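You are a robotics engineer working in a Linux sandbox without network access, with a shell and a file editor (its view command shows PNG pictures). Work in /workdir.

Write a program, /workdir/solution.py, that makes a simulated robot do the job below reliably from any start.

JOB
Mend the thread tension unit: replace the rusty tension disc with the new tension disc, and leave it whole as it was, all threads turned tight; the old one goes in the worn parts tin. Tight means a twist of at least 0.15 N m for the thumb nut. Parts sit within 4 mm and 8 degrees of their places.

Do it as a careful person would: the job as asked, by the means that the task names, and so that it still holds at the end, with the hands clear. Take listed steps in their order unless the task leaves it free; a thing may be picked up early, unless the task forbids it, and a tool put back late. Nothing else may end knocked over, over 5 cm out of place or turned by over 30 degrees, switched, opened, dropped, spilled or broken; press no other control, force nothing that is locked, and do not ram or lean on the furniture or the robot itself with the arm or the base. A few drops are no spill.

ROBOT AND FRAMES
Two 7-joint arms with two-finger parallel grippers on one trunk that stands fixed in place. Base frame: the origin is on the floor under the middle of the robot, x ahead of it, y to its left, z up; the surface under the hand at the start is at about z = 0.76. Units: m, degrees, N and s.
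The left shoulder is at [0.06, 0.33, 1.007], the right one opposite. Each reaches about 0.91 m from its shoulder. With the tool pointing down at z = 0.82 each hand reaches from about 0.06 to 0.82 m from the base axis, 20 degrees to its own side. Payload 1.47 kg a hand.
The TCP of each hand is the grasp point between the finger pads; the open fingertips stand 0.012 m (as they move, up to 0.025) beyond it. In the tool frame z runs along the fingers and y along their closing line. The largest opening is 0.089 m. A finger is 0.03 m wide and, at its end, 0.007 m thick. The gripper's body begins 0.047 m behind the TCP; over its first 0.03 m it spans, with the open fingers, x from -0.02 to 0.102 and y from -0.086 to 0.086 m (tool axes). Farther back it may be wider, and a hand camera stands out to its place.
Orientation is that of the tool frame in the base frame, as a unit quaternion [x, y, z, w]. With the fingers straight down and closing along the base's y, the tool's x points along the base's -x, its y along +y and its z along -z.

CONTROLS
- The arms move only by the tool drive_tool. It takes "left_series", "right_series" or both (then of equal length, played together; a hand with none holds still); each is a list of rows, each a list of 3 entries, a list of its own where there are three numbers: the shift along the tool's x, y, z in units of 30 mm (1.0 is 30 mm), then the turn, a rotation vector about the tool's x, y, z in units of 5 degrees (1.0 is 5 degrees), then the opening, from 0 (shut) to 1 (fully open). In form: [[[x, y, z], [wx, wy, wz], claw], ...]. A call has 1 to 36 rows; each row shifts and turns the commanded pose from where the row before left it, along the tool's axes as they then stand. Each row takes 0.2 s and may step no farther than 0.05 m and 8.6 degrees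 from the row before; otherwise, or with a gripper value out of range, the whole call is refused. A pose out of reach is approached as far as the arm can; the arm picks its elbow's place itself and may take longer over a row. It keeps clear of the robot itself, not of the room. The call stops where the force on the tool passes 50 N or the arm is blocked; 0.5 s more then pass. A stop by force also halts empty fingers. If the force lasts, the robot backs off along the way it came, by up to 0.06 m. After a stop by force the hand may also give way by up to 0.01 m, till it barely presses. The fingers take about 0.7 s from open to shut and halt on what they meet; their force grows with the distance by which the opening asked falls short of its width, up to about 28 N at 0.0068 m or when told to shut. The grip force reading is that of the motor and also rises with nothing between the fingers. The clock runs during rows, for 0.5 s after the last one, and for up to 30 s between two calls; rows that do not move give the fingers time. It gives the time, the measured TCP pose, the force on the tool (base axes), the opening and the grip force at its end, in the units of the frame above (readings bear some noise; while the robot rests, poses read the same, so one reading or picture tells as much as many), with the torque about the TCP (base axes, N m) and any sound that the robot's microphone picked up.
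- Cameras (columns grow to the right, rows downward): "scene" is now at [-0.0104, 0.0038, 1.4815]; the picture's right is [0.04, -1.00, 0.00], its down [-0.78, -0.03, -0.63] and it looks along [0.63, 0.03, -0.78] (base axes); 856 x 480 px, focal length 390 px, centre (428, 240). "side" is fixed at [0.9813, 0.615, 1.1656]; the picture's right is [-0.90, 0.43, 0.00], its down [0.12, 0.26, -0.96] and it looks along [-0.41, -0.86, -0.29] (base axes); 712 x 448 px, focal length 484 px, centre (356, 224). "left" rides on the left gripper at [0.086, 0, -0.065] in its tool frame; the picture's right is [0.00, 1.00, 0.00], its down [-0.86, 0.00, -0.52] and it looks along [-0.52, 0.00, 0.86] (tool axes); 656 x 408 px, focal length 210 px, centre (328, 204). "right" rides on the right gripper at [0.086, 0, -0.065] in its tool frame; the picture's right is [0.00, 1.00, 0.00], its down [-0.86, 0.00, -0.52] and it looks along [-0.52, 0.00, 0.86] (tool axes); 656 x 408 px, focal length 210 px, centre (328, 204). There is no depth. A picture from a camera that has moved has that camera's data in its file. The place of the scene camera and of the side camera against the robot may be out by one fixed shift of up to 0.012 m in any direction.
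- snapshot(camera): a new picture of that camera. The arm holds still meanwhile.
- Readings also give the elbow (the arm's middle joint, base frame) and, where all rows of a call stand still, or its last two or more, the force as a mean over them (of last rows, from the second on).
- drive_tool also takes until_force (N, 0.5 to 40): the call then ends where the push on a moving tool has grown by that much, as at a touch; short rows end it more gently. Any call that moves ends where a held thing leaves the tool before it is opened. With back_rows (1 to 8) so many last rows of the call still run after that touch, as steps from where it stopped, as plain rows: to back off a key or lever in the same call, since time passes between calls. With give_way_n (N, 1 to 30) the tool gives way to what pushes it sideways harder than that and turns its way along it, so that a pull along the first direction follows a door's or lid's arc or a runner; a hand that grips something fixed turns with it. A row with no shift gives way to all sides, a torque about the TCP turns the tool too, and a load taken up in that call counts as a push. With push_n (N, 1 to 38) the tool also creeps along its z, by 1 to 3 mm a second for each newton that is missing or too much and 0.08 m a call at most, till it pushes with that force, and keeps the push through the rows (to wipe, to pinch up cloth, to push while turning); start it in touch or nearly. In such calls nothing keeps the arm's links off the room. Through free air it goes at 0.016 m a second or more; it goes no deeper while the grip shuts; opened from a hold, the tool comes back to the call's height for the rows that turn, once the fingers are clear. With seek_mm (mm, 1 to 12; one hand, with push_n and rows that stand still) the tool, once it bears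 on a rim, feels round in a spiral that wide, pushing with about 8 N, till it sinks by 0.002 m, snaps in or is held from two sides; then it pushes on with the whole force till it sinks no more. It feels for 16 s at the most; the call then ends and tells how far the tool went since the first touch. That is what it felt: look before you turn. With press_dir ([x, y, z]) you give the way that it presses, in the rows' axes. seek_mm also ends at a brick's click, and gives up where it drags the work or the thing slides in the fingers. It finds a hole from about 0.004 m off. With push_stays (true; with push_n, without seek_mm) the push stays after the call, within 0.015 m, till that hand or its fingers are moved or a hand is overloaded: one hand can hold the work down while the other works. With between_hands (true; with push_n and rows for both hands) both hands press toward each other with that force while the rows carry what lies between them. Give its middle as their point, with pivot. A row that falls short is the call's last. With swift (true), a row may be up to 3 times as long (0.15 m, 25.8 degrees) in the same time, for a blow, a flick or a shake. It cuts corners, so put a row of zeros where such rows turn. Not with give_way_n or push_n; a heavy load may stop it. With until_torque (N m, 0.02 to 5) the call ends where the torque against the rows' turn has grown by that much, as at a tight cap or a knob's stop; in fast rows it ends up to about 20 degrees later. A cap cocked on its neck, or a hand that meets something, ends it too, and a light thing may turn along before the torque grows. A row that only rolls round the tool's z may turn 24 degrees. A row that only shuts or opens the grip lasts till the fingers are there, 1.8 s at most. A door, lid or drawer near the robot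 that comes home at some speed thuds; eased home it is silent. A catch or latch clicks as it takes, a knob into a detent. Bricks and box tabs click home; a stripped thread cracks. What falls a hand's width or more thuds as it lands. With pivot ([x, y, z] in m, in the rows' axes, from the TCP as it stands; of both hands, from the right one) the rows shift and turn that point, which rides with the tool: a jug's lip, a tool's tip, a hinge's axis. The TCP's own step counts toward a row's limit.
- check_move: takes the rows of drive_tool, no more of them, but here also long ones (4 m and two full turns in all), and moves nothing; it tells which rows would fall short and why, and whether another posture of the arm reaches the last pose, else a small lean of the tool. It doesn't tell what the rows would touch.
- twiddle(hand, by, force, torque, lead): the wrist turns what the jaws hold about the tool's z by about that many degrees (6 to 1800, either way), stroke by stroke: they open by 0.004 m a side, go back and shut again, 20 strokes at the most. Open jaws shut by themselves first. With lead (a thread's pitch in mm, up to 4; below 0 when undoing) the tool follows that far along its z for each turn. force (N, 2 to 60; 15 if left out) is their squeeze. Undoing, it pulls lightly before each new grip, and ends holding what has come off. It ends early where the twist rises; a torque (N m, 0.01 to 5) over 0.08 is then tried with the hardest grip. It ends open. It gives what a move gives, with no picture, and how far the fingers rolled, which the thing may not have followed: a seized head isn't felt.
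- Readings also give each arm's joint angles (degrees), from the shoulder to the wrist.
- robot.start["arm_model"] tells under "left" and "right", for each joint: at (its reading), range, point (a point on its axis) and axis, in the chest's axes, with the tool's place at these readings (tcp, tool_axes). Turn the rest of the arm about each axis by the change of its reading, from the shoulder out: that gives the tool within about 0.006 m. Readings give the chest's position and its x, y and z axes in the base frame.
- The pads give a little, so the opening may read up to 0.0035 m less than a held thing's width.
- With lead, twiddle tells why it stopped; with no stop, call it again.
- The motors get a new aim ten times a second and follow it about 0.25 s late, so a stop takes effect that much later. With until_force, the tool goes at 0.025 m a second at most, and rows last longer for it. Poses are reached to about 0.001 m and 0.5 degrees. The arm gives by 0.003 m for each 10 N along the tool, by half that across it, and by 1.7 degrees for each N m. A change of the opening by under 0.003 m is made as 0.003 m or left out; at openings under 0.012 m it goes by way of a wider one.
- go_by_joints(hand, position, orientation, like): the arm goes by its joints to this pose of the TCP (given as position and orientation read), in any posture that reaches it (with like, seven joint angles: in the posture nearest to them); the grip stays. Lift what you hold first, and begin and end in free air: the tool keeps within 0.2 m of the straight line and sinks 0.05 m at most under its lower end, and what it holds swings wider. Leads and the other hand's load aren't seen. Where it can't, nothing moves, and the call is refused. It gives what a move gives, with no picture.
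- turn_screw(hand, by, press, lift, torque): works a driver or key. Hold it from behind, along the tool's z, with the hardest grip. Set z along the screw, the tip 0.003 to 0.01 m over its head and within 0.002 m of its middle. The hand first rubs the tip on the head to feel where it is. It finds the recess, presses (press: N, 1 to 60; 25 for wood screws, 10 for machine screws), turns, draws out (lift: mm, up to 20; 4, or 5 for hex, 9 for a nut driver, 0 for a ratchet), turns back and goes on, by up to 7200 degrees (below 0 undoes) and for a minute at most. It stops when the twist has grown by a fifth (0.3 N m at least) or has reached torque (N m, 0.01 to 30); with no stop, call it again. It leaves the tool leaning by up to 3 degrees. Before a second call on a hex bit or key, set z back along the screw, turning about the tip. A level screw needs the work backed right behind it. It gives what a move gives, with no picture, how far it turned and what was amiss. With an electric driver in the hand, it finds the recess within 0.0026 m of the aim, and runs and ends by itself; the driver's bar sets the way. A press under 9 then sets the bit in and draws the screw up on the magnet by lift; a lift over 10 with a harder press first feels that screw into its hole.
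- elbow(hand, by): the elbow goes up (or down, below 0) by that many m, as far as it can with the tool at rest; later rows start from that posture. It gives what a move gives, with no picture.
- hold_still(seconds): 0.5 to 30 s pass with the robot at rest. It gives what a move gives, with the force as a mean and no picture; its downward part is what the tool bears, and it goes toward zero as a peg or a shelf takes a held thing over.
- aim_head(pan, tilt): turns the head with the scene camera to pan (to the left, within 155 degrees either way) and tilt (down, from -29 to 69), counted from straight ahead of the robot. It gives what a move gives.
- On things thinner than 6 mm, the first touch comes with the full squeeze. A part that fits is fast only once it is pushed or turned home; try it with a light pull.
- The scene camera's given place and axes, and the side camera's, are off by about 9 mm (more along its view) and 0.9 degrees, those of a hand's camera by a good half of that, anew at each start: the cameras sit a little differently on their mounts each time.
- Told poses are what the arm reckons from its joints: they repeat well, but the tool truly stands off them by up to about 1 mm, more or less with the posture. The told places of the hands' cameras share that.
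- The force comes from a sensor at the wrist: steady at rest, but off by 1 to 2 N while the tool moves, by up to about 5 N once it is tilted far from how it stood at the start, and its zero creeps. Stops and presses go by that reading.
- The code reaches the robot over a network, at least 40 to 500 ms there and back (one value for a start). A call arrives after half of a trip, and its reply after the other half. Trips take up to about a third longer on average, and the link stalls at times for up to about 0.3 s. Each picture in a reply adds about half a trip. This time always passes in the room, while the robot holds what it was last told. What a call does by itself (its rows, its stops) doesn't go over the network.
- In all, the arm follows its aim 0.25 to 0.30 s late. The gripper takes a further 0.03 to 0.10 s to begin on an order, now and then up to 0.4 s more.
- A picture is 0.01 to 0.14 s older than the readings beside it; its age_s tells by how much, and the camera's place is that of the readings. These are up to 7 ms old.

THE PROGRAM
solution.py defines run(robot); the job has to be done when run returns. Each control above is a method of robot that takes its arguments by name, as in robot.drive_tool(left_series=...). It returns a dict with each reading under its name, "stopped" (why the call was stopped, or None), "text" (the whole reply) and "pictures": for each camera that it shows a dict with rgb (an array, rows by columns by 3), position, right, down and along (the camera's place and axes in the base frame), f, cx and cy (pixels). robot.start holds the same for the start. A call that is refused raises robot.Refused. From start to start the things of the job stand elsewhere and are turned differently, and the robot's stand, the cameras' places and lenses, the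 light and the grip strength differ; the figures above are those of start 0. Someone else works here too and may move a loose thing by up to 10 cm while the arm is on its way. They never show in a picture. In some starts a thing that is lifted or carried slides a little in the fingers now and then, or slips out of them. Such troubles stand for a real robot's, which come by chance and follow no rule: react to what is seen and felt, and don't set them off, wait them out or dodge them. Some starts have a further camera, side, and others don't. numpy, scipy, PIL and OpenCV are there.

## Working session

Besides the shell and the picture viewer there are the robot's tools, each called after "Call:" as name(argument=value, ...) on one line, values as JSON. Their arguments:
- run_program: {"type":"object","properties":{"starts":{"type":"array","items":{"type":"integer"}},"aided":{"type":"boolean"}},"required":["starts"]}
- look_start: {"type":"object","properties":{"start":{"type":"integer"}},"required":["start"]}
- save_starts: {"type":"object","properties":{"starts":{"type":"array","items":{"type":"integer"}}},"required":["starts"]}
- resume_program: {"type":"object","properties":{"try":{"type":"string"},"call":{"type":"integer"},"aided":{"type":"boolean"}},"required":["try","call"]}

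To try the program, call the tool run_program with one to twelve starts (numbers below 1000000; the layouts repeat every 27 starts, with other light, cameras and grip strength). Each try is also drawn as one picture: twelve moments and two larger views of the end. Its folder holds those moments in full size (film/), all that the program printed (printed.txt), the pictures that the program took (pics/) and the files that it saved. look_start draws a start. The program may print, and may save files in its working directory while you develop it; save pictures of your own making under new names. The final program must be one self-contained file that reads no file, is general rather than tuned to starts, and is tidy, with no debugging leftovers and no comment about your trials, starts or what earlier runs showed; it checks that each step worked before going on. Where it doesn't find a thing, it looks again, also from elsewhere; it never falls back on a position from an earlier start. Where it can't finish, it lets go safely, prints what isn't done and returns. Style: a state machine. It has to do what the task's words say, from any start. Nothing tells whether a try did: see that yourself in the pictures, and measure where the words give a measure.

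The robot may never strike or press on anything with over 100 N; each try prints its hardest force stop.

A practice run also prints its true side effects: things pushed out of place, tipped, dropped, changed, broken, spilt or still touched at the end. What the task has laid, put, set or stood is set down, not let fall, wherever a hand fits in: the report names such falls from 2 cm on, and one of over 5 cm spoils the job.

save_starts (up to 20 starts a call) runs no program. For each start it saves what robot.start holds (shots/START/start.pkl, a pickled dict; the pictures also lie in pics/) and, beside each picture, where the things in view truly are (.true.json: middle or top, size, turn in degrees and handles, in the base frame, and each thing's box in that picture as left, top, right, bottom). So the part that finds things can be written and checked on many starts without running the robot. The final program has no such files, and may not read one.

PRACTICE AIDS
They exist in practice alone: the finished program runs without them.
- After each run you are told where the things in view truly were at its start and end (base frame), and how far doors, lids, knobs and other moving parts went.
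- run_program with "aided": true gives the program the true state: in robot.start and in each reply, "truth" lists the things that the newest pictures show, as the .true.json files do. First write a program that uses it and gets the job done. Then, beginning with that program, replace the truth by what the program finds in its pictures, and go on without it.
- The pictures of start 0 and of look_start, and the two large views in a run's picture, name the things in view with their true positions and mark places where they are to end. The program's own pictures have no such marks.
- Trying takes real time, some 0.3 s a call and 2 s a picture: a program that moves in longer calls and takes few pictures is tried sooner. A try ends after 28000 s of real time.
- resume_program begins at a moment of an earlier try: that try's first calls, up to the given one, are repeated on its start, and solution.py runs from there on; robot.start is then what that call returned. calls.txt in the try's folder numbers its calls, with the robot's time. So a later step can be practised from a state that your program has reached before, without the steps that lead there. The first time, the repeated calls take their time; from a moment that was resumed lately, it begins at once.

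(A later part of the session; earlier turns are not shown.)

Call:
run_program(starts=[0,1,4,6,8,10], aided=true)

```text
start 0: the program ran to its end; ended at 370 s after 220 calls; force stops 0; side effects: tu cup on the floor; picture: runs/021_start0/film.png
truly, at the start (base frame, m): tension block middle [0.588, -0.108, 0.796], turned -106.0 degrees; new tension disc middle [0.687, -0.087, 0.764], turned -167.0 degrees; brass pressure disc middle [0.588, -0.108, 0.803], turned -106.0 degrees; tension spring middle [0.588, -0.108, 0.812], turned -106.0 degrees; thumb nut middle [0.588, -0.108, 0.83], turned -106.0 degrees; rusty tension disc middle [0.588, -0.108, 0.795], turned -106.0 degrees; worn parts tin top [0.524, 0.05, 0.764], turned -59.0 degrees; worn parts tin middle [0.524, 0.05, 0.771], turned -59.0 degrees; felt offcut middle [0.638, 0.09, 0.765], turned -20.0 degrees; scrap tray middle [0.65, 0.09, 0.775], turned -90.0 degrees; felt offcut middle [0.665, 0.124, 0.765], turned -90.0 degrees; felt offcut middle [0.662, 0.056, 0.765], turned 50.0 degrees; reverse button middle [0.85, 0.017, 0.978], slid to -0.0 (shut 0.0, open 0.003); start stop button middle [0.85, 0.017, 0.942], slid to -0.0 (shut 0.0, open 0.003); stitch length dial middle [0.844, -0.249, 0.978], turned to -20.0 degrees (shut -60.0, open 60.0); bobbin cover middle [0.823, 0.01, 0.829], slid to 0.0 (shut 0.0, open 0.034)
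truly, at the end (base frame, m): tension block middle [0.586, -0.108, 0.796], turned -108.0 degrees; new tension disc middle [0.687, -0.087, 0.764], turned -167.0 degrees; brass pressure disc middle [0.506, -0.87, 0.004], turned -57.0 degrees; tension spring middle [0.636, -0.237, 0.77], turned -75.0 degrees; thumb nut middle [0.559, -0.214, 0.767], turned 39.0 degrees; rusty tension disc middle [0.586, -0.108, 0.795], turned -107.0 degrees; worn parts tin top [0.524, 0.05, 0.764], turned -59.0 degrees; stitch length dial middle [0.844, -0.249, 0.978], turned to -20.0 degrees (shut -60.0, open 60.0); felt patch middle [0.77, -0.415, 0.761], turned -85.0 degrees; stitch pattern dial middle [0.844, -0.249, 0.895], turned to -60.0 degrees (shut -60.0, open 60.0); power switch middle [0.805, -0.239, 0.796], slid to 0.0 (shut 0.0, open 0.022); lint roller middle [0.819, -0.504, 0.785], turned 1.0 degrees; bobbin winder shaft middle [0.895, -0.26, 1.039], turned to 0.0 degrees (shut 0.0, open 360.0); handwheel middle [0.905, -0.319, 0.975], turned to -0.0 degrees (shut 0.0, open 360.0); bobbin winder lever middle [0.887, -0.208, 1.043], slid to -0.0 (shut 0.0, open 0.02); speed slider middle [0.845, -0.1, 0.983], slid to 0.0 (shut 0.0, open 0.04)
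truly, parts that move: reverse button slides from 0 (shut) to 3 (open) mm: -0 at the start, -0 to -0 on the way, -0 at the end; start stop button slides from 0 (shut) to 3 (open) mm: -0 at the start, -0 to -0 on the way, -0 at the end; stitch length dial turns from -60 (shut) to 60 (open) degrees: -20 at the start, -20 to -20 on the way, -20 at the end; bobbin cover slides from 0 (shut) to 34 (open) mm: 0 at the start, 0 to 0 on the way, 0 at the end; stitch pattern dial turns from -60 (shut) to 60 (open) degrees: -60 at the start, -60 to -60 on the way, -60 at the end; power switch slides from 0 (shut) to 22 (open) mm: 0 at the start, 0 to 0 on the way, 0 at the end; speed slider slides from 0 (shut) to 40 (open) mm: 0 at the start, 0 to 0 on the way, 0 at the end; bobbin winder shaft turns from 0 (shut) to 360 (open) degrees: 0 at the start, 0 to 0 on the way, 0 at the end
PUT_ASIDE: tossed
PUT_ASIDE: tossed
PUT_ASIDE: tossed
Stopped: the pressure disc is nowhere to be seen. Not done: put the rusty disc in the tin, fit the new disc, fit the pressure disc, fit the spring, fit the thumb nut, tighten the thumb nut.

start 1: the program ran to its end; ended at 183 s after 113 calls; force stops 0; side effects: none; picture: runs/021_start1/film.png
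truly, at the start (base frame, m): tension block middle [0.644, -0.074, 0.796], turned -134.0 degrees; new tension disc middle [0.538, -0.223, 0.764], turned -114.0 degrees; brass pressure disc middle [0.644, -0.074, 0.803], turned -134.0 degrees; tension spring middle [0.644, -0.074, 0.812], turned -134.0 degrees; thumb nut middle [0.644, -0.074, 0.83], turned -134.0 degrees; rusty tension disc middle [0.644, -0.074, 0.795], turned -134.0 degrees; worn parts tin top [0.506, 0.06, 0.764], turned -77.0 degrees; worn parts tin middle [0.506, 0.06, 0.771], turned -77.0 degrees; felt offcut middle [0.638, 0.09, 0.765], turned -20.0 degrees; scrap tray middle [0.65, 0.09, 0.775], turned -90.0 degrees; felt offcut middle [0.662, 0.056, 0.765], turned 50.0 degrees; felt offcut middle [0.665, 0.124, 0.765], turned -90.0 degrees
truly, at the end (base frame, m): tension block middle [0.643, -0.074, 0.796], turned -134.0 degrees; new tension disc middle [0.538, -0.223, 0.764], turned -114.0 degrees; brass pressure disc middle [0.643, -0.074, 0.803], turned -134.0 degrees; tension spring middle [0.643, -0.074, 0.812], turned -134.0 degrees; thumb nut middle [0.608, -0.125, 0.767], turned 151.0 degrees; rusty tension disc middle [0.643, -0.074, 0.795], turned -134.0 degrees; worn parts tin top [0.506, 0.06, 0.764], turned -77.0 degrees; stitch length dial middle [0.844, -0.249, 0.978], turned to -20.0 degrees (shut -60.0, open 60.0); stitch pattern dial middle [0.844, -0.249, 0.895], turned to -60.0 degrees (shut -60.0, open 60.0); felt patch middle [0.77, -0.415, 0.761], turned -85.0 degrees; power switch middle [0.805, -0.239, 0.796], slid to 0.0 (shut 0.0, open 0.022); bobbin winder shaft middle [0.895, -0.26, 1.039], turned to 0.0 degrees (shut 0.0, open 360.0); handwheel middle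 [0.905, -0.319, 0.975], turned to -0.0 degrees (shut 0.0, open 360.0); bobbin winder lever middle [0.887, -0.208, 1.043], slid to -0.0 (shut 0.0, open 0.02); lint roller middle [0.819, -0.504, 0.785], turned 1.0 degrees; speed slider middle [0.845, -0.1, 0.983], slid to 0.0 (shut 0.0, open 0.04)
truly, parts that move: stitch length dial turns from -60 (shut) to 60 (open) degrees: -20 at the start, -20 to -20 on the way, -20 at the end; bobbin winder shaft turns from 0 (shut) to 360 (open) degrees: 0 at the start, 0 to 0 on the way, 0 at the end; stitch pattern dial turns from -60 (shut) to 60 (open) degrees: -60 at the start, -60 to -60 on the way, -60 at the end; bobbin winder lever slides from 0 (shut) to 20 (open) mm: -0 at the start, -0 to -0 on the way, -0 at the end; handwheel turns from 0 (shut) to 360 (open) degrees: -0 at the start, -0 to -0 on the way, -0 at the end; speed slider slides from 0 (shut) to 40 (open) mm: 0 at the start, 0 to 0 on the way, 0 at the end; power switch slides from 0 (shut) to 22 (open) mm: 0 at the start, 0 to 0 on the way, 0 at the end; reverse button slides from 0 (shut) to 3 (open) mm: -0 at the start, -0 to -0 on the way, -0 at the end
PUT_ASIDE: tossed
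Stopped: the thumb nut is nowhere to be seen. Not done: put the rusty disc in the tin, fit the new disc, fit the pressure disc, fit the spring, fit the thumb nut, tighten the thumb nut.

start 4: the program ran to its end; ended at 332 s after 197 calls; force stops 0; side effects: none; picture: runs/021_start4/film.png
truly, at the start (base frame, m): tension block middle [0.71, 0.08, 0.796], turned -96.0 degrees; new tension disc middle [0.593, 0.071, 0.764], turned -24.0 degrees; brass pressure disc middle [0.71, 0.08, 0.803], turned -96.0 degrees; tension spring middle [0.71, 0.08, 0.812], turned -96.0 degrees; thumb nut middle [0.71, 0.08, 0.83], turned -96.0 degrees; rusty tension disc middle [0.71, 0.08, 0.795], turned -96.0 degrees; worn parts tin top [0.552, 0.184, 0.764], turned -96.0 degrees; worn parts tin middle [0.552, 0.184, 0.771], turned -96.0 degrees; felt offcut middle [0.688, 0.24, 0.765], turned -20.0 degrees; scrap tray middle [0.7, 0.24, 0.775], turned -90.0 degrees; felt offcut middle [0.715, 0.274, 0.765], turned -90.0 degrees; felt offcut middle [0.712, 0.206, 0.765], turned 50.0 degrees
truly, at the end (base frame, m): tension block middle [0.711, 0.08, 0.796], turned -96.0 degrees; new tension disc middle [0.593, 0.071, 0.764], turned -24.0 degrees; brass pressure disc middle [0.624, -0.014, 0.764], turned 51.0 degrees; tension spring middle [0.7, 0.15, 0.767], turned -76.0 degrees; thumb nut middle [0.641, 0.147, 0.767], turned -160.0 degrees; rusty tension disc middle [0.551, 0.183, 0.768], turned 21.0 degrees; worn parts tin top [0.552, 0.184, 0.764], turned -96.0 degrees; worn parts tin middle [0.552, 0.184, 0.771], turned -96.0 degrees; felt offcut middle [0.687, 0.25, 0.765], turned -22.0 degrees; scrap tray middle [0.699, 0.25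, 0.775], turned -92.0 degrees; felt offcut middle [0.71, 0.216, 0.765], turned 48.0 degrees; felt offcut middle [0.715, 0.283, 0.765], turned -92.0 degrees
truly, parts that move: reverse button slides from 0 (shut) to 3 (open) mm: -0 at the start, -0 to -0 on the way, -0 at the end; start stop button slides from 0 (shut) to 3 (open) mm: -0 at the start, -0 to -0 on the way, -0 at the end; bobbin cover slides from 0 (shut) to 34 (open) mm: 0 at the start, 0 to 0 on the way, 0 at the end; speed slider slides from 0 (shut) to 40 (open) mm: 0 at the start, 0 to 0 on the way, 0 at the end; accessory drawer slides from 0 (shut) to 65 (open) mm: 0 at the start, 0 to 0 on the way, 0 at the end; presser foot lever turns from 0 (shut) to 55 (open) degrees: -0 at the start, -0 to -0 on the way, -0 at the end; power switch slides from 0 (shut) to 22 (open) mm: 0 at the start, 0 to 0 on the way, 0 at the end; stitch pattern dial turns from -60 (shut) to 60 (open) degrees: -60 at the start, -60 to -60 on the way, -60 at the end
PUT_ASIDE: tossed
GRASP: something is in the way of the fingers
PUT_ASIDE: tossed
GRASP: something is in the way of the fingers
PUT_ASIDE: tossed
DISCARD: the hand did not get to its place (None)
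The tension unit is mended.

start 6: the program ran to its end; ended at 577 s after 355 calls; force stops 0; side effects: none; picture: runs/021_start6/film.png
truly, at the start (base frame, m): tension block middle [0.703, -0.281, 0.796], turned -43.0 degrees; new tension disc middle [0.723, -0.102, 0.764], turned -34.0 degrees; brass pressure disc middle [0.703, -0.281, 0.803], turned -43.0 degrees; tension spring middle [0.703, -0.281, 0.812], turned -43.0 degrees; thumb nut middle [0.703, -0.281, 0.83], turned -43.0 degrees; rusty tension disc middle [0.703, -0.281, 0.795], turned -43.0 degrees; worn parts tin top [0.567, 0.031, 0.764], turned -61.0 degrees; worn parts tin middle [0.567, 0.031, 0.771], turned -61.0 degrees; felt offcut middle [0.688, 0.09, 0.765], turned -20.0 degrees; scrap tray middle [0.7, 0.09, 0.775], turned -90.0 degrees; felt offcut middle [0.712, 0.056, 0.765], turned 50.0 degrees; felt offcut middle [0.715, 0.124, 0.765], turned -90.0 degrees; felt patch middle [0.82, -0.415, 0.761], turned -85.0 degrees
truly, at the end (base frame, m): tension block middle [0.703, -0.28, 0.796], turned -43.0 degrees; new tension disc middle [0.723, -0.1, 0.764], turned -35.0 degrees; brass pressure disc middle [0.593, -0.227, 0.764], turned 53.0 degrees; tension spring middle [0.648, -0.163, 0.77], turned 101.0 degrees; thumb nut middle [0.651, -0.363, 0.767], turned -155.0 degrees; rusty tension disc middle [0.567, 0.03, 0.768], turned 134.0 degrees; worn parts tin top [0.567, 0.031, 0.764], turned -61.0 degrees; worn parts tin middle [0.567, 0.031, 0.771], turned -61.0 degrees; felt offcut middle [0.688, 0.09, 0.765], turned -20.0 degrees; felt offcut middle [0.712, 0.056, 0.765], turned 50.0 degrees; scrap tray middle [0.7, 0.09, 0.775], turned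 -90.0 degrees; felt offcut middle [0.715, 0.124, 0.765], turned -90.0 degrees; speed slider middle [0.895, -0.1, 0.983], slid to 0.0 (shut 0.0, open 0.04); reverse button middle [0.9, 0.017, 0.978], slid to -0.0 (shut 0.0, open 0.003); start stop button middle [0.9, 0.017, 0.942], slid to -0.0 (shut 0.0, open 0.003); bobbin cover middle [0.873, 0.01, 0.829], slid to 0.0 (shut 0.0, open 0.034)
truly, parts that move: stitch length dial turns from -60 (shut) to 60 (open) degrees: -20 at the start, -20 to -20 on the way, -20 at the end; stitch pattern dial turns from -60 (shut) to 60 (open) degrees: -60 at the start, -60 to -60 on the way, -60 at the end; bobbin winder shaft turns from 0 (shut) to 360 (open) degrees: 0 at the start, 0 to 0 on the way, 0 at the end; bobbin winder lever slides from 0 (shut) to 20 (open) mm: -0 at the start, -0 to -0 on the way, -0 at the end; handwheel turns from 0 (shut) to 360 (open) degrees: -0 at the start, -0 to -0 on the way, -0 at the end; power switch slides from 0 (shut) to 22 (open) mm: 0 at the start, 0 to 0 on the way, 0 at the end; speed slider slides from 0 (shut) to 40 (open) mm: 0 at the start, 0 to 0 on the way, 0 at the end; accessory drawer slides from 0 (shut) to 65 (open) mm: 0 at the start, 0 to 0 on the way, 0 at the end
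PUT_ASIDE: tossed
GRASP: the thumb nut is not in the fingers
PUT_ASIDE: tossed
PUT_ASIDE: tossed
DISCARD: tossed
The tension unit is mended.

start 8: the program crashed; ended at 276 s after 147 calls; force stops 0; side effects: tu spring on the floor; picture: runs/021_start8/film.png
truly, at the start (base frame, m): tension block middle [0.582, -0.112, 0.796], turned -100.0 degrees; new tension disc middle [0.692, 0.076, 0.764], turned -31.0 degrees; brass pressure disc middle [0.582, -0.112, 0.803], turned -100.0 degrees; tension spring middle [0.582, -0.112, 0.812], turned -100.0 degrees; thumb nut middle [0.582, -0.112, 0.83], turned -100.0 degrees; rusty tension disc middle [0.582, -0.112, 0.795], turned -100.0 degrees; worn parts tin top [0.579, 0.215, 0.764], turned -91.0 degrees; worn parts tin middle [0.579, 0.215, 0.771], turned -91.0 degrees
truly, at the end (base frame, m): tension block middle [0.582, -0.112, 0.796], turned -100.0 degrees; new tension disc middle [0.692, 0.076, 0.764], turned -31.0 degrees; brass pressure disc middle [0.582, -0.111, 0.803], turned -100.0 degrees; tension spring middle [0.492, -0.165, 0.007], turned 122.0 degrees; thumb nut middle [0.602, 0.006, 0.767], turned 127.0 degrees; rusty tension disc middle [0.582, -0.111, 0.795], turned -100.0 degrees; worn parts tin top [0.579, 0.215, 0.764], turned -91.0 degrees
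truly, parts that move: reverse button slides from 0 (shut) to 3 (open) mm: -0 at the start, -0 to -0 on the way, -0 at the end; start stop button slides from 0 (shut) to 3 (open) mm: -0 at the start, -0 to -0 on the way, -0 at the end; speed slider slides from 0 (shut) to 40 (open) mm: 0 at the start, 0 to 0 on the way, 0 at the end; stitch length dial turns from -60 (shut) to 60 (open) degrees: -20 at the start, -20 to -20 on the way, -20 at the end; power switch slides from 0 (shut) to 22 (open) mm: 0 at the start, 0 to 0 on the way, 0 at the end; stitch pattern dial turns from -60 (shut) to 60 (open) degrees: -60 at the start, -60 to -60 on the way, -60 at the end; accessory drawer slides from 0 (shut) to 65 (open) mm: 0 at the start, 0 to 0 on the way, 0 at the end; bobbin cover slides from 0 (shut) to 34 (open) mm: 0 at the start, 0 to 0 on the way, 0 at the end
PUT_ASIDE: tossed
PUT_ASIDE: tossed
Traceback (most recent call last):
  File "solution.py", line 1469, in run
    try: _run(_Spy(robot))
         ~~~~^^^^^^^^^^^^^
  File "solution.py", line 1388, in run
    job.work()
    ~~~~~~~~^^
  File "solution.py", line 729, in work
    state = getattr(self, state.name.lower())()
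  File "solution.py", line 1413, in _lie
    r=_search(self); part=self.wanted
  File "solution.py", line 937, in search
    score, rough, _ = locate_part(views, part, self.floor(station, 0.2, 0.002, ruled_out))
                      ~~~~~~~~~~~^^^^^^^^^^^^^^^^^^^^^^^^^^^^^^^^^^^^^^^^^^^^^^^^^^^^^^^^^
  File "solution.py", line 396, in locate_part
    centres = centres[match[1] > max(0.35, np.sort(match[1])[-2000:][0])]
                                           ~~~~~~~~~~~~~~~~~~~~~~~~~^^^
IndexError: index 0 is out of bounds for axis 0 with size 0

start 10: the program ran to its end; ended at 486 s after 275 calls; force stops 0; side effects: none; picture: runs/021_start10/film.png
truly, at the start (base frame, m): tension block middle [0.6, -0.192, 0.796], turned -75.0 degrees; new tension disc middle [0.705, -0.141, 0.764], turned -129.0 degrees; brass pressure disc middle [0.6, -0.192, 0.803], turned -75.0 degrees; tension spring middle [0.6, -0.192, 0.812], turned -75.0 degrees; thumb nut middle [0.6, -0.192, 0.83], turned -75.0 degrees; rusty tension disc middle [0.6, -0.192, 0.795], turned -75.0 degrees; worn parts tin top [0.56, -0.012, 0.764], turned -111.0 degrees; worn parts tin middle [0.56, -0.012, 0.771], turned -111.0 degrees; felt offcut middle [0.688, 0.04, 0.765], turned -20.0 degrees; scrap tray middle [0.7, 0.04, 0.775], turned -90.0 degrees; felt offcut middle [0.715, 0.074, 0.765], turned -90.0 degrees; felt offcut middle [0.712, 0.006, 0.765], turned 50.0 degrees
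truly, at the end (base frame, m): tension block middle [0.6, -0.192, 0.796], turned -75.0 degrees; new tension disc middle [0.705, -0.141, 0.764], turned -129.0 degrees; brass pressure disc middle [0.692, -0.28, 0.764], turned -9.0 degrees; tension spring middle [0.59, -0.316, 0.77], turned -12.0 degrees; thumb nut middle [0.628, -0.249, 0.773], turned -99.0 degrees; rusty tension disc middle [0.561, -0.012, 0.768], turned 45.0 degrees; worn parts tin top [0.56, -0.012, 0.764], turned -111.0 degrees; worn parts tin middle [0.56, -0.012, 0.771], turned -111.0 degrees; felt offcut middle [0.688, 0.04, 0.765], turned -20.0 degrees; scrap tray middle [0.7, 0.04, 0.775], turned -90.0 degrees; felt offcut middle [0.712, 0.006, 0.765], turned 50.0 degrees; felt offcut middle [0.715, 0.074, 0.765], turned -90.0 degrees; start stop button middle [0.9, -0.033, 0.942], slid to -0.0 (shut 0.0, open 0.003)
truly, parts that move: stitch length dial turns from -60 (shut) to 60 (open) degrees: -20 at the start, -20 to -20 on the way, -20 at the end; stitch pattern dial turns from -60 (shut) to 60 (open) degrees: -60 at the start, -60 to -60 on the way, -60 at the end; bobbin winder lever slides from 0 (shut) to 20 (open) mm: -0 at the start, -0 to -0 on the way, -0 at the end; bobbin winder shaft turns from 0 (shut) to 360 (open) degrees: 0 at the start, 0 to 0 on the way, 0 at the end; speed slider slides from 0 (shut) to 40 (open) mm: 0 at the start, 0 to 0 on the way, 0 at the end; handwheel turns from 0 (shut) to 360 (open) degrees: -0 at the start, -0 to -0 on the way, -0 at the end; reverse button slides from 0 (shut) to 3 (open) mm: -0 at the start, -0 to -0 on the way, -0 at the end; power switch slides from 0 (shut) to 22 (open) mm: 0 at the start, 0 to 0 on the way, 0 at the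 end
PUT_ASIDE: tossed
GRASP: something is in the way of the fingers
PUT_ASIDE: tossed
PUT_ASIDE: tossed
DISCARD: tossed
The tension unit is mended.
```

```bash
cd /workdir; python3 ev.py runs/021_*
```

```text
== 021_start0 Stopped: the pressure disc is nowhere to be seen. Not done: put the rusty disc in the tin, fit the new disc, fit the pressure disc, fit the spring, fi
  55 TOSS thumb nut
  57 recover
  66 nut r0.61 e2Traceback (most recent call last):
  File "/workdir/ev.py", line 14, in <module>
    print(' c%.2f'%float(m.group(3)),[round(v[i]*1000-T[i]) for i in range(3)] if v else '','tilt %d true %d z%d'%(math.degrees(math.acos(v[5])) if v else -1,T[3],T[2]),'blk d%d'%math.hypot(T[0]-st['blk'][0],T[1]-st['blk'][1]))
                                                                                                                                                                                                   ~~^^^^^^^
KeyError: 'blk'
```

```bash
cd /workdir && ls && wc -l src/*.py && cat build.sh && cat ed.py && cat lg.sh && cat ev.py
```

```text
build.sh
colstat.py
crop.py
drops.py
ds.py
e1.py
e2.py
e3.py
e4.py
e5.py
e6.py
ed.py
ev.py
lg.sh
lib0.py
mounts.pkl
pics
runs
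shots
slides.py
solution.py
src
start0
summ.py
t1.py
t_cal.py
t_cal2.py
t_chk.py
t_dim.py
t_err.py
t_find.py
t_held.py
t_joint.py
t_loc.py
t_ly.py
t_map.py
t_scene.py
t_shed.py
t_tin.py
t_tin2.py
t_tin3.py
vz.py
  153 src/aided.py
  358 src/aided_build.py
  210 src/arm.py
   48 src/dev.py
   22 src/drop_test.py
   90 src/head.py
  720 src/job.py
   11 src/probe_test.py
   31 src/toss_test.py
  372 src/vision.py
   14 src/x_tip.py
 2029 total
#!/bin/bash
# dev build: ./build.sh dev [extra files]; final: ./build.sh
cd /workdir
if [ "$1" = dev ]; then shift; cat src/head.py src/vision.py src/arm.py src/job.py "$@" src/dev.py > solution.py
else cat src/head.py src/vision.py src/arm.py src/job.py | grep -v '^ *log(' > solution.py; fi
python3 -c "compile(open('solution.py').read(),'s','exec')"; python3 -m pyflakes solution.py 2>/dev/null; wc -l solution.py
class F:
    def __init__(s,n): s.p='/workdir/src/%s.py'%n; s.s=open(s.p).read()
    def rep(s,a,b):
        assert s.s.count(a)==1,(s.s.count(a),a); s.s=s.s.replace(a,b); s.save()
    def all(s,a,b):
        assert a in s.s,a; s.s=s.s.replace(a,b); s.save()
    def fn(s,name,b):
        "replace method/function name by text b"
        import re
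        m=re.search(r'^( *)def %s\('%name,s.s,re.M); assert m,name
        ind=m.group(1); e=re.compile(r'^ {0,%d}[^ \n]'%len(ind),re.M).search(s.s,s.s.index('\n',m.end())+1)
        end=e.start() if e else len(s.s); old=s.s[m.start():end]; tail=old[len(old.rstrip('\n')):]
        s.s=s.s[:m.start()]+(b.strip('\n')+tail if b.strip() else '')+s.s[end:]; s.save()
    def save(s): open(s.p,'w').write(s.s)
#!/bin/bash
# lg.sh run from to  : compact log between call numbers
awk -v a=$2 -v b=$3 '/^#/{n=substr($1,2)+0} n>=a&&n<=b' /workdir/runs/$1/log.txt | sed 's/_dropping<//; s/<work//; s/drive<//; s/set_opening/open/; s/feel_to<feel_down/feel/; s/ (right hand)//; s/ (left hand)//; s/ Tz-\?0.0[0-9]//; s/ t0//g' | cut -c1-${4:-220}
import re,sys
for d in sys.argv[1:]:
    print('==',d[5:],open(d+'/printed.txt').read().strip().split('\n')[-1][:150]); st={}; n=0
    for l in open(d+'/log.txt'):
        m=re.match(r'#(\d+)',l); n=m.group(1) if m else n
        for k,a,b,c,y,t in re.findall(r'(\w{3})\[(-?\d+), (-?\d+), (-?\d+)\] y(-?\d+) t(\d+)',l): st[k]=(int(a),int(b),int(c),int(t))
        m=re.match(r'   (rough|close) (\D+) ([\d.]+) (.*)',l)
        if m:
            k={'thumb nut':'nut','spring':'spr','pressure disc':'cup','rusty disc':'old','new disc':'new'}[m.group(2)]
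            v=[float(x) for x in re.findall(r'-?\d+\.\d*',m.group(4))]; T=st.get(k)
            if m.group(1)=='rough': print(' ',n,k,'r%.2f'%float(m.group(3)),'e%d'%max(abs(v[i]*1000-T[i]) for i in range(3)) if v else '',end='' if float(m.group(3))>0.45 else '\n')
            else:
                import math
                print(' c%.2f'%float(m.group(3)),[round(v[i]*1000-T[i]) for i in range(3)] if v else '','tilt %d true %d z%d'%(math.degrees(math.acos(v[5])) if v else -1,T[3],T[2]),'blk d%d'%math.hypot(T[0]-st['blk'][0],T[1]-st['blk'][1]))
        elif re.match(r'   (TOSS|LIE|INJ)|Trace|\w*Error',l): print(' ',n,l.strip()[:100])
        elif 'rest<recover' in l: print(' ',n,'recover')
```

```bash
cd /workdir && cat src/head.py src/vision.py
```

```text
"""Mends the thread tension unit: swaps the rusty disc for the new one and screws the unit tight.

The head camera gives a rough map of the table. The working hand's camera, calibrated on the unit
itself, measures each thing just before it is handled. Every step is checked by sight or by touch.
"""
from contextlib import suppress
from dataclasses import dataclass
from enum import Enum, auto
from itertools import product

import cv2
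import numpy as np
from scipy import ndimage
from scipy.optimize import least_squares
from scipy.spatial.transform import Rotation

UP = np.array([0.0, 0.0, 1.0])


@dataclass(frozen=True)
class Part:
    """A round part. rim is the span of its widest section above its underside, seat the height of
    its underside in the unit, clearance that of the fingertips above its underside in a grip, and
    squeeze the opening asked of the fingers to hold it."""
    name: str
    colour: str
    diameter: float
    height: float
    rim: tuple
    seat: float
    clearance: float
    squeeze: float = 0.0


@dataclass(frozen=True)
class Box:
    """A rectangular thing; rim is the span of its side walls above the table, floor the height at
    which something rests on or in it."""
    name: str
    colour: str
    length: float
    width: float
    rim: tuple
    floor: float

    @property
    def hollow(self):
        return self.floor < self.rim[0]


@dataclass
class Grip:
    """A pose of the hand: the place of the TCP, its yaw and its pitch."""
    point: np.ndarray
    yaw: float
    pitch: float


OLD = Part('rusty disc', 'rust', 0.0393, 0.008, (0.001, 0.0085), 0.031, 0.0015)
NEW = Part('new disc', 'steel', 0.0393, 0.008, (0.001, 0.0085), 0.031, 0.002)
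CUP = Part('pressure disc', 'brass', 0.0305, 0.008, (0.003, 0.0097), 0.039, 0.0025)
SPRING = Part('spring', 'coil', 0.0133, 0.021, (0.001, 0.022), 0.042, 0.008, 0.009)
NUT = Part('thumb nut', 'black', 0.0245, 0.015, (0.0057, 0.0153), 0.063, 0.0025)
BLOCK = Box('tension block', 'blue', 0.095, 0.071, (0.004, 0.0196), 0.02)
TIN = Box('worn parts tin', 'red', 0.094, 0.073, (0.007, 0.0215), 0.004)
MENDED = [NEW, CUP, SPRING, NUT]

TABLE = 0.76
STUD_TOP = 0.072
THREAD_PITCH = 0.001
THREAD_LENGTH = 0.006
TWIST = 0.3
CARRY = 0.113
BERTH = 0.13
PROBE_OPENING = 0.011
STROKE = 320
EASY_WRIST = -110
LEANS = (0, 8, -8, 16, -16, 24, -24, 32, -32)
LOWEST_PITCH = -65
FINGER_GAP = 0.014
MOST_SETBACKS = 15

OPEN = 0.0887
COMPLIANCE = np.array([0.00015, 0.00015, 0.0003])

# Hue as the log ratios red/green and green/blue against the table: their middles and spreads.
HUES = {'blue': (-0.14, -0.11, 0.06, 0.06), 'red': (0.72, 0.07, 0.38, 0.12),
        'rust': (0.49, 0.38, 0.13, 0.13), 'brass': (0.19, 0.88, 0.17, 0.48),
        'steel': (0.01, 0.04, 0.08, 0.1), 'coil': (0.01, 0.03, 0.1, 0.12),
        'black': (0.01, 0.02, 0.1, 0.12), 'table': (0.0, 0.0, 0.08, 0.08)}

# ---------------------------------------------------------------- vision

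SECTORS = np.array([np.cos(np.arange(6) * np.pi / 3), np.sin(np.arange(6) * np.pi / 3)])
AXES = [Rotation.from_euler('yz', [tilt, turn], degrees=True).apply(UP)
        for tilt, span, step in ((0, 1, 1), (30, 360, 60), (60, 360, 36), (90, 180, 30), (180, 1, 1))
        for turn in range(0, span, step)]


def unit(vectors):
    return vectors / np.maximum(np.linalg.norm(vectors, axis=-1, keepdims=True), 1e-12)


def spacing(first, second):
    """The distance between points as seen from above."""
    return np.linalg.norm(np.asarray(first)[..., :2] - np.asarray(second)[..., :2], axis=-1)


def ramp(value, low, high):
    return np.clip((value - low) / (high - low), 0, 1)


def told_axes(picture):
    return np.array([picture[axis] for axis in ('right', 'down', 'along')])


class View:
    """A picture prepared for measuring; mount is the camera's shift and turn off its told place."""

    def __init__(self, picture, mount=np.zeros(6), fingertips=None):
        self.picture = picture
        self.remount(mount)
        rgb = cv2.GaussianBlur(picture['rgb'].astype(np.float32), (0, 0), 0.7) + 6
        rows, columns = rgb.shape[:2]
        middle = rgb[rows // 4:-rows // 3, columns // 3:-columns // 3].reshape(-1, 3)
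        brightness = middle.sum(axis=1)
        rgb /= np.median(middle[brightness >= np.median(brightness)], axis=0)
        channels = cv2.transform(np.sqrt(rgb), np.array([[1, 1, 1], [5, -5, 0], [0, 5, -5]]) / 3)
        self.slope = [cv2.Sobel(channels, -1, *order, scale=0.25) for order in ((1, 0), (0, 1))]
        self.tone = np.log(rgb)
        self.shade = self.tone.mean(axis=2)
        smooth = cv2.GaussianBlur(self.shade, (0, 0), 0.7)
        self.relief = np.hypot(*np.gradient(smooth))
        self.calm = ramp(self.relief, 0.04, 0.02).astype(np.float32)
        self.clear = np.pad(np.ones((rows - 4, columns - 4), np.float32), 2)
        if fingertips is not None:
            for corners in self.project(fingertips):
                top = max(int(corners[:, 1].min()) - 4, 0)
                if corners[:, 0].mean() < self.project(fingertips)[..., 0].mean():
                    self.clear[top:, :max(int(corners[:, 0].max()) + 4, 0)] = 0
                else:
                    self.clear[top:, max(int(corners[:, 0].min()) - 3, 0):] = 0
        self._colours = {}

    def remount(self, mount):
        told = told_axes(self.picture)
        self.eye = self.picture['position'] + mount[:3] @ told
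        self.axes = Rotation.from_rotvec(mount[3:]).apply(np.eye(3)) @ told

    def project(self, points):
        local = (points - self.eye) @ self.axes.T
        centre = np.array([self.picture['cx'], self.picture['cy']]) - 0.5
        return centre + self.picture['f'] * local[..., :2] / np.maximum(local[..., 2:], 1e-3)

    @staticmethod
    def sample(image, pixels):
        flat = np.resize(pixels.astype(np.float32), (pixels.size // 2000 + 1, 1000, 2))
        values = cv2.remap(image, flat, None, cv2.INTER_LINEAR).reshape(-1, *image.shape[2:])
        return values[:pixels.size // 2].reshape(pixels.shape[:-1] + image.shape[2:])

    def colour(self, name):
        """How much each pixel looks like this material, from 0 to 1."""
        if name not in self._colours:
            red, green, red_spread, green_spread = HUES[name]
            hue = -np.diff(self.tone, axis=2)
            match = np.exp(-0.25 * (((hue[..., 0] - red) / red_spread) ** 2
                                    + ((hue[..., 1] - green) / green_spread) ** 2) ** 2)
            if name == 'steel':
                match *= np.maximum(ramp(cv2.GaussianBlur(self.relief, (0, 0), 1.5), 0.012, 0.025),
                                    ramp(np.abs(self.shade), 0.25, 0.45))
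            elif name == 'coil':
                grain = np.abs(cv2.Laplacian(cv2.GaussianBlur(self.shade, (0, 0), 0.7), -1))
                match *= ramp(cv2.GaussianBlur(grain, (0, 0), 1.5), 0.012, 0.025)
            elif name == 'table':
                match *= self.calm * ramp(self.shade, -0.7, -0.5)
            elif name in ('black', 'blue'):
                match *= ramp(self.shade, -0.3, -0.5)
            self._colours[name] = (match * self.clear).astype(np.float32)
        return self._colours[name]

    def trace(self, points, tangents):
        """Pixels and normals of a line in space."""
        pixels = self.project(points)
        along = unit(self.project(points + 1e-4 * tangents) - pixels)
        return pixels, along[..., ::-1] * [1, -1]

    def contrast(self, pixels, directions):
        across, down = (self.sample(slope, pixels) for slope in self.slope)
        step = across * directions[..., :1] + down * directions[..., 1:]
        return np.linalg.norm(step, axis=-1)

    def share(self, values, pixels):
        """The mean of the values at those pixels that the fingers leave in sight."""
        seen = self.sample(self.clear, pixels)
        return (values * seen).sum(axis=-1) / np.maximum(seen.sum(axis=-1), 0.45 * seen.shape[-1])

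    def support(self, points, tangents, inside):
        """How much of an outline round this inner point lies on sharp edges, and the pixels outside it."""
        pixels, normals = self.trace(points, tangents)
        normals *= np.sign(np.sum((pixels - self.project(inside)[..., None, :]) * normals, -1, keepdims=True))
        across = self.contrast(pixels, normals)
        rivals = np.maximum(self.contrast(pixels, normals[..., ::-1] * [1, -1]),
                            self.contrast(pixels + 3 * normals, normals))
        edge = ramp(across - rivals, 0.004, 0.022)[..., None]
        facing = np.maximum(normals @ SECTORS, 0) ** 4 * self.sample(self.clear, pixels)[..., None]
        sectors = ((edge * facing).sum(axis=-2) + 0.3) / (facing.sum(axis=-2) + 0.6)
        return np.exp(np.log(sectors).mean(axis=-1)), pixels + 6 * normals

    def edges(self, points, tangents, reach):
        """The strongest edge within so many pixels of each outline point, with its weight."""
        pixels, normals = self.trace(points, tangents)
        steps = np.linspace(-reach, reach, 25)
        probes = pixels[:, None] + steps[:, None] * normals[:, None]
        profile = self.contrast(probes, normals[:, None])
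        best = np.argmax(profile * np.exp(-0.5 * (steps / reach) ** 2), axis=1)
        index = np.arange(len(pixels))
        near = np.exp(-0.5 * (steps - steps[best, None]) ** 2)
        peak = near * np.maximum(profile - 0.7 * profile[index, best, None], 0) + 1e-9 * near
        offset = peak @ steps / peak.sum(axis=1)
        weight = ramp(profile[index, best], 0.006, 0.03) * (np.abs(best - 12) < 12)
        weight *= self.sample(self.clear, probes).min(axis=1)
        return pixels + offset[:, None] * normals, normals, weight


def part_outline(part, centres, axis, eye):
    """Points and tangents on the silhouette of a round part, as seen from the eye."""
    centres = np.asarray(centres)[..., None, :]
    rise = (eye - centres) @ axis
    toward = unit(eye - centres - rise[..., None] * axis)
    aside = np.cross(axis, toward)
    angle = np.linspace(0, 2 * np.pi, 36, endpoint=False) + np.pi / 36
    sides = int((part.rim[1] - part.rim[0]) / 0.0025)
    level = np.concatenate([-np.sign(np.cos(angle)), np.tile(np.linspace(-1, 1, sides + 2)[1:-1], 2)])
    angle = np.concatenate([angle, np.repeat([np.pi / 2, -np.pi / 2], sides)])[:, None]
    height = (sum(part.rim) - part.height + np.sign(rise) * level * (part.rim[1] - part.rim[0])) / 2
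    points = (centres + part.diameter / 2 * (np.cos(angle) * toward + np.sin(angle) * aside)
              + height[..., None] * axis)
    tangents = np.cos(angle) * aside - np.sin(angle) * toward
    tangents[..., 36:, :] = axis
    return points, tangents


def box_outline(box, pose, eye):
    """Points and tangents on the silhouette of a box at (x, y, z of its foot, yaw in radians)."""
    first = np.array([np.cos(pose[3]), np.sin(pose[3]), 0])
    second = np.cross(UP, first)
    share = np.linspace(-0.4, 0.4, 14)[:, None]
    points, tangents = [], []
    for out, depth, along, span in ((first, box.length, second, box.width),
                                    (second, box.width, first, box.length)):
        for side in (out, -out):
            middle = pose[:3] + depth / 2 * side
            points.append(middle + share * span * along + box.rim[int((eye - middle) @ side < 0)] * UP)
            tangents.append(np.tile(along, (len(share), 1)))
    return np.concatenate(points), np.concatenate(tangents)


def box_gap(box, pose, points):
    """How far points lie outside the box as seen from above; below 0 inside it."""
    local = np.abs((points - pose[:3]) @ Rotation.from_rotvec(pose[3] * UP).as_matrix())
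    return np.maximum(local[..., 0] - box.length / 2, local[..., 1] - box.width / 2)


def fit_outlines(outlines, start, spread, reaches=(4, 2.5, 1.5, 1.5)):
    """Adjusts values, known to about spread, till outlines(values) lie on the pictures' edges.

    outlines gives a list of (view, points, tangents).
    """
    start, spread = np.asarray(start, float), np.asarray(spread, float)
    change = np.zeros(len(start))
    for reach in reaches:
        found = [view.edges(points, tangents, reach)
                 for view, points, tangents in outlines(start + change * spread)]

        def errors(trial):
            misses = [weight * np.sum((view.project(points) - pixels) * normals, axis=1)
                      for (view, points, _), (pixels, normals, weight)
                      in zip(outlines(start + trial * spread), found)]
            return np.concatenate(misses + [0.5 * trial])

        change = least_squares(errors, change, loss='soft_l1', f_scale=0.15 * reach, max_nfev=8).x
    return start + change * spread


def part_score(view, part, centres, axis=UP):
    """How well the picture shows the part at each of these places, from 0 to 1."""
    points, tangents = part_outline(part, centres, axis, view.eye)
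    support, outer = view.support(points, tangents, centres)
    spokes = points[..., ::2, :] - np.asarray(centres)[..., None, :]
    inner = view.project(np.concatenate([points[..., ::2, :] - share * spokes for share in (0.25, 0.6)], -2))
    colour = view.share(view.sample(view.colour(part.colour), inner), inner)
    calm = view.share(view.sample(view.calm, outer), outer)
    lighter = np.percentile(view.sample(view.shade, inner), 70, -1) - np.median(view.sample(view.shade, outer), -1)
    dark = ramp(lighter, -0.3, -0.6)
    tone = {'black': dark, 'steel': 1 - dark, 'coil': 1 - dark}.get(part.colour, 1)
    return np.sqrt(support * colour) * (0.4 + 0.6 * calm) * (0.5 + 0.5 * tone)


def part_candidates(view, part, around, radius, axis=UP):
    """Places of the part's middle on the level of around, best first, with their scores."""
    step = max(0.0012, np.linalg.norm(around - view.eye) / view.picture['f'])
    grid = level_grid(around, radius, step).reshape(-1, 3)
    size = int(0.7 * part.diameter / step) | 1
    grid = grid[view.sample(cv2.blur(view.colour(part.colour), (size, size)), view.project(grid)) > 0.35]
    scores = np.concatenate([[]] + [part_score(view, part, grid[first:first + 4000], axis)
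                                    for first in range(0, len(grid), 4000)])
    found = []
    while len(grid) and len(found) < 4:
        found.append((scores.max(), grid[scores.argmax()]))
        apart = np.linalg.norm(grid - found[-1][1], axis=1) > part.diameter / 2
        grid, scores = grid[apart], scores[apart]
    return found


def level_grid(around, radius, step):
    ticks = np.arange(-int(radius / step), int(radius / step) + 1) * step
    return around + np.stack(np.meshgrid(ticks, ticks, [0.0], indexing='ij'), -1)[:, :, 0]


def box_score(view, box, pose):
    """How well the picture shows the box at this pose; a hollow one is dark along its walls."""
    points, tangents = box_outline(box, pose, view.eye)
    centre = pose[:3] + box.rim[1] * UP
    inner = view.project(centre + 0.75 * (points - centre) * [1, 1, 0])
    colour = view.share(view.sample(view.colour(box.colour), inner), inner)
    walls = view.project(pose[:3] + 0.6 * box.rim[1] * UP + 0.95 * (points - centre) * [1, 1, 0])
    dark = ramp(np.percentile(view.sample(view.shade, walls), 25), -0.55, -0.9) if box.hollow else 1
    return np.sqrt(view.support(points, tangents, centre)[0] * colour) * dark


def fit_box(view, box, pose, reaches=(4, 2.5, 1.5)):
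    return fit_outlines(lambda trial: [(view, *box_outline(box, trial, view.eye))],
                        pose, [0.005, 0.005, 1e-6, 0.1], reaches)


def find_box(view, box, around, radius):
    """The best pose of a box standing on the level of around, and its score."""
    step = 0.003
    grid = level_grid(around, radius + 0.05, step)
    colour = view.sample(view.colour(box.colour), view.project(grid + box.rim[1] * UP))
    patch = level_grid(0, 0.075, step)
    matches = []
    for yaw in np.radians(np.arange(0, 180, 10)):
        outside = box_gap(box, np.array([0, 0, 0, yaw]), patch)
        inner, band = outside < 0, (outside > 0.004) & (outside < 0.016)
        matches.append(cv2.filter2D(colour, -1, inner / inner.sum() - band / band.sum()))
    match = np.max(matches, axis=0) * (np.linalg.norm(grid - around, axis=-1) < radius)
    best = (None, 0.0)
    for _ in range(4):
        peak = np.unravel_index(match.argmax(), match.shape)
        if match[peak] < 0.25:
            break
        yaw = np.radians(10 * np.argmax([each[peak] for each in matches]))
        pixels = 0.008 * view.picture['f'] / np.linalg.norm(grid[peak] - view.eye)
        pose = fit_box(view, box, np.append(grid[peak], yaw), np.geomspace(max(pixels, 2), 1.5, 4))
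        best = max(best, (pose, box_score(view, box, pose)), key=lambda each: each[1])
        match[np.linalg.norm(grid - grid[peak], axis=-1) < 0.06] = 0
    return best


def fit_part(view, part, centre):
    """The place of an upright part close to centre, on the same level, and its score."""
    centre = fit_outlines(lambda trial: [(view, *part_outline(part, trial, UP, view.eye))],
                          centre, [0.003, 0.003, 1e-6], (3, 2, 1.5))
    return centre, part_score(view, part, centre)


def joint_score(views, part, centres, axis):
    """How well three pictures show the part; the worst counts least, as it may be hidden there."""
    return [0.2, 0.4, 0.4] @ np.sort([part_score(view, part, centres, axis) for view in views], axis=0)


def rest_height(part, axis):
    """How high the middle of a part is over what it rests on."""
    return part.diameter / 2 * np.hypot(*axis[:2]) + part.height / 2 * abs(axis[2])


def fit_pose(views, part, centre, axis):
    """The score, middle and axis of a part close to this pose."""
    def pose(values):
        return values[:3], Rotation.from_rotvec(values[3:]).apply(axis)

    values = fit_outlines(lambda trial: [(view, *part_outline(part, *pose(trial), view.eye)) for view in views],
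                          [*centre, 0, 0, 0], [0.003] * 3 + [0.3] * 3, (4, 3, 2, 1.5))
    return joint_score(views, part, *pose(values)), *pose(values)


def locate_part(views, part, floor):
    """The score, middle and axis of a part that stands, lies or leans on one of the floor's points."""
    size = int(0.5 * part.diameter * views[0].picture['f'] / (views[0].eye[2] - TABLE)) | 1
    colours = [cv2.blur(view.colour(part.colour), (size, size)) for view in views]
    guesses = []
    for axis in AXES:
        centres = floor + rest_height(part, axis) * UP
        match = np.sort([view.sample(colour, view.project(centres)) for view, colour in zip(views, colours)], axis=0)
        centres = centres[match[1] > max(0.35, np.sort(match[1])[-2000:][0])]
        if len(centres):
            scores = joint_score(views, part, centres, axis)
            guesses.append((scores.max(), centres[scores.argmax()], axis))
    guesses.sort(key=lambda guess: -guess[0])
    return max([fit_pose(views, part, *guess[1:]) for guess in guesses[:6]],
               key=lambda fitted: fitted[0], default=(0.0, None, None))


def right_side_up(views, part, centre, axis, floor):
    return centre, UP if abs(axis[2]) > 0.87 else axis * np.sign(axis[2] + 1e-9)


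def calibrate(views, poses, level):
    """The block's pose and the camera's mount, from views of the whole unit from all round."""
    told = np.array([told_axes(view.picture) for view in views])
    across = np.cross(UP, told[:, 0])
    system = np.concatenate([np.column_stack([np.eye(2), -right[:2], -ahead[:2]])
                             for right, ahead in zip(told[:, 0], across)])
    x, y, right, ahead = np.linalg.lstsq(system, np.ravel([pose[:2] for pose in poses]), rcond=None)[0]
    shift = told[0] @ (right * told[0, 0] + ahead * across[0])

    def outlines(values):
        lines = []
        for view in views:
            view.remount(values[4:])
            nut = values[:3] + (NUT.seat + NUT.height / 2) * UP
            lines += [(view, *box_outline(BLOCK, values[:4], view.eye)),
                      (view, *part_outline(NUT, nut, UP, view.eye))]
        return lines

    values = fit_outlines(outlines, [x, y, level, poses[0][3], *shift, 0, 0, 0],
                          [0.005, 0.005, 1e-6, 0.1, 0.005, 0.005, 0.008, 0.01, 0.01, 0.01],
                          (10, 7, 5, 3, 2, 1.5, 1.5))
    outlines(values)
    return values[:4], values[4:]


class TableMap:
    """The table as the head camera sees it: how far each point is from any thing (room), from the
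    table's edge (margin) and from things so big that they may be tall (berth)."""

    STEP = 0.003

    def __init__(self, view, around):
        self.grid = level_grid(around, 0.5, self.STEP)
        pixels = view.project(self.grid)
        plain = ndimage.binary_opening(view.sample(view.colour('table'), pixels) > 0.5, iterations=2)
        labels = ndimage.label(plain)[0]
        close = np.linalg.norm(self.grid - around, axis=-1) < 0.1
        free = labels == np.bincount(labels[close & plain], minlength=1).argmax()
        self.room = self.distances(np.pad(free, 1))[1:-1, 1:-1]
        top = np.zeros(free.shape, np.uint8)
        cv2.fillConvexPoly(top, cv2.convexHull(cv2.findNonZero(free.astype(np.uint8))), 1)
        self.margin = self.distances(np.pad(top, 1))[1:-1, 1:-1]
        core = (self.distances(~free) > 0.065) & (np.cumsum(free, axis=0) > 0.05 / self.STEP)
        self.berth = self.distances(~core) - 0.065

    def distances(self, mask):
        return ndimage.distance_transform_edt(mask) * self.STEP

    def at(self, layer, points):
        cells = (np.asarray(points)[..., :2] - self.grid[0, 0, :2]) / self.STEP
        return View.sample(layer.astype(np.float32), cells[..., ::-1])

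    def block_off(self, point, radius):
        self.room = np.minimum(self.room, np.maximum(spacing(self.grid, point) - radius, 0))
```

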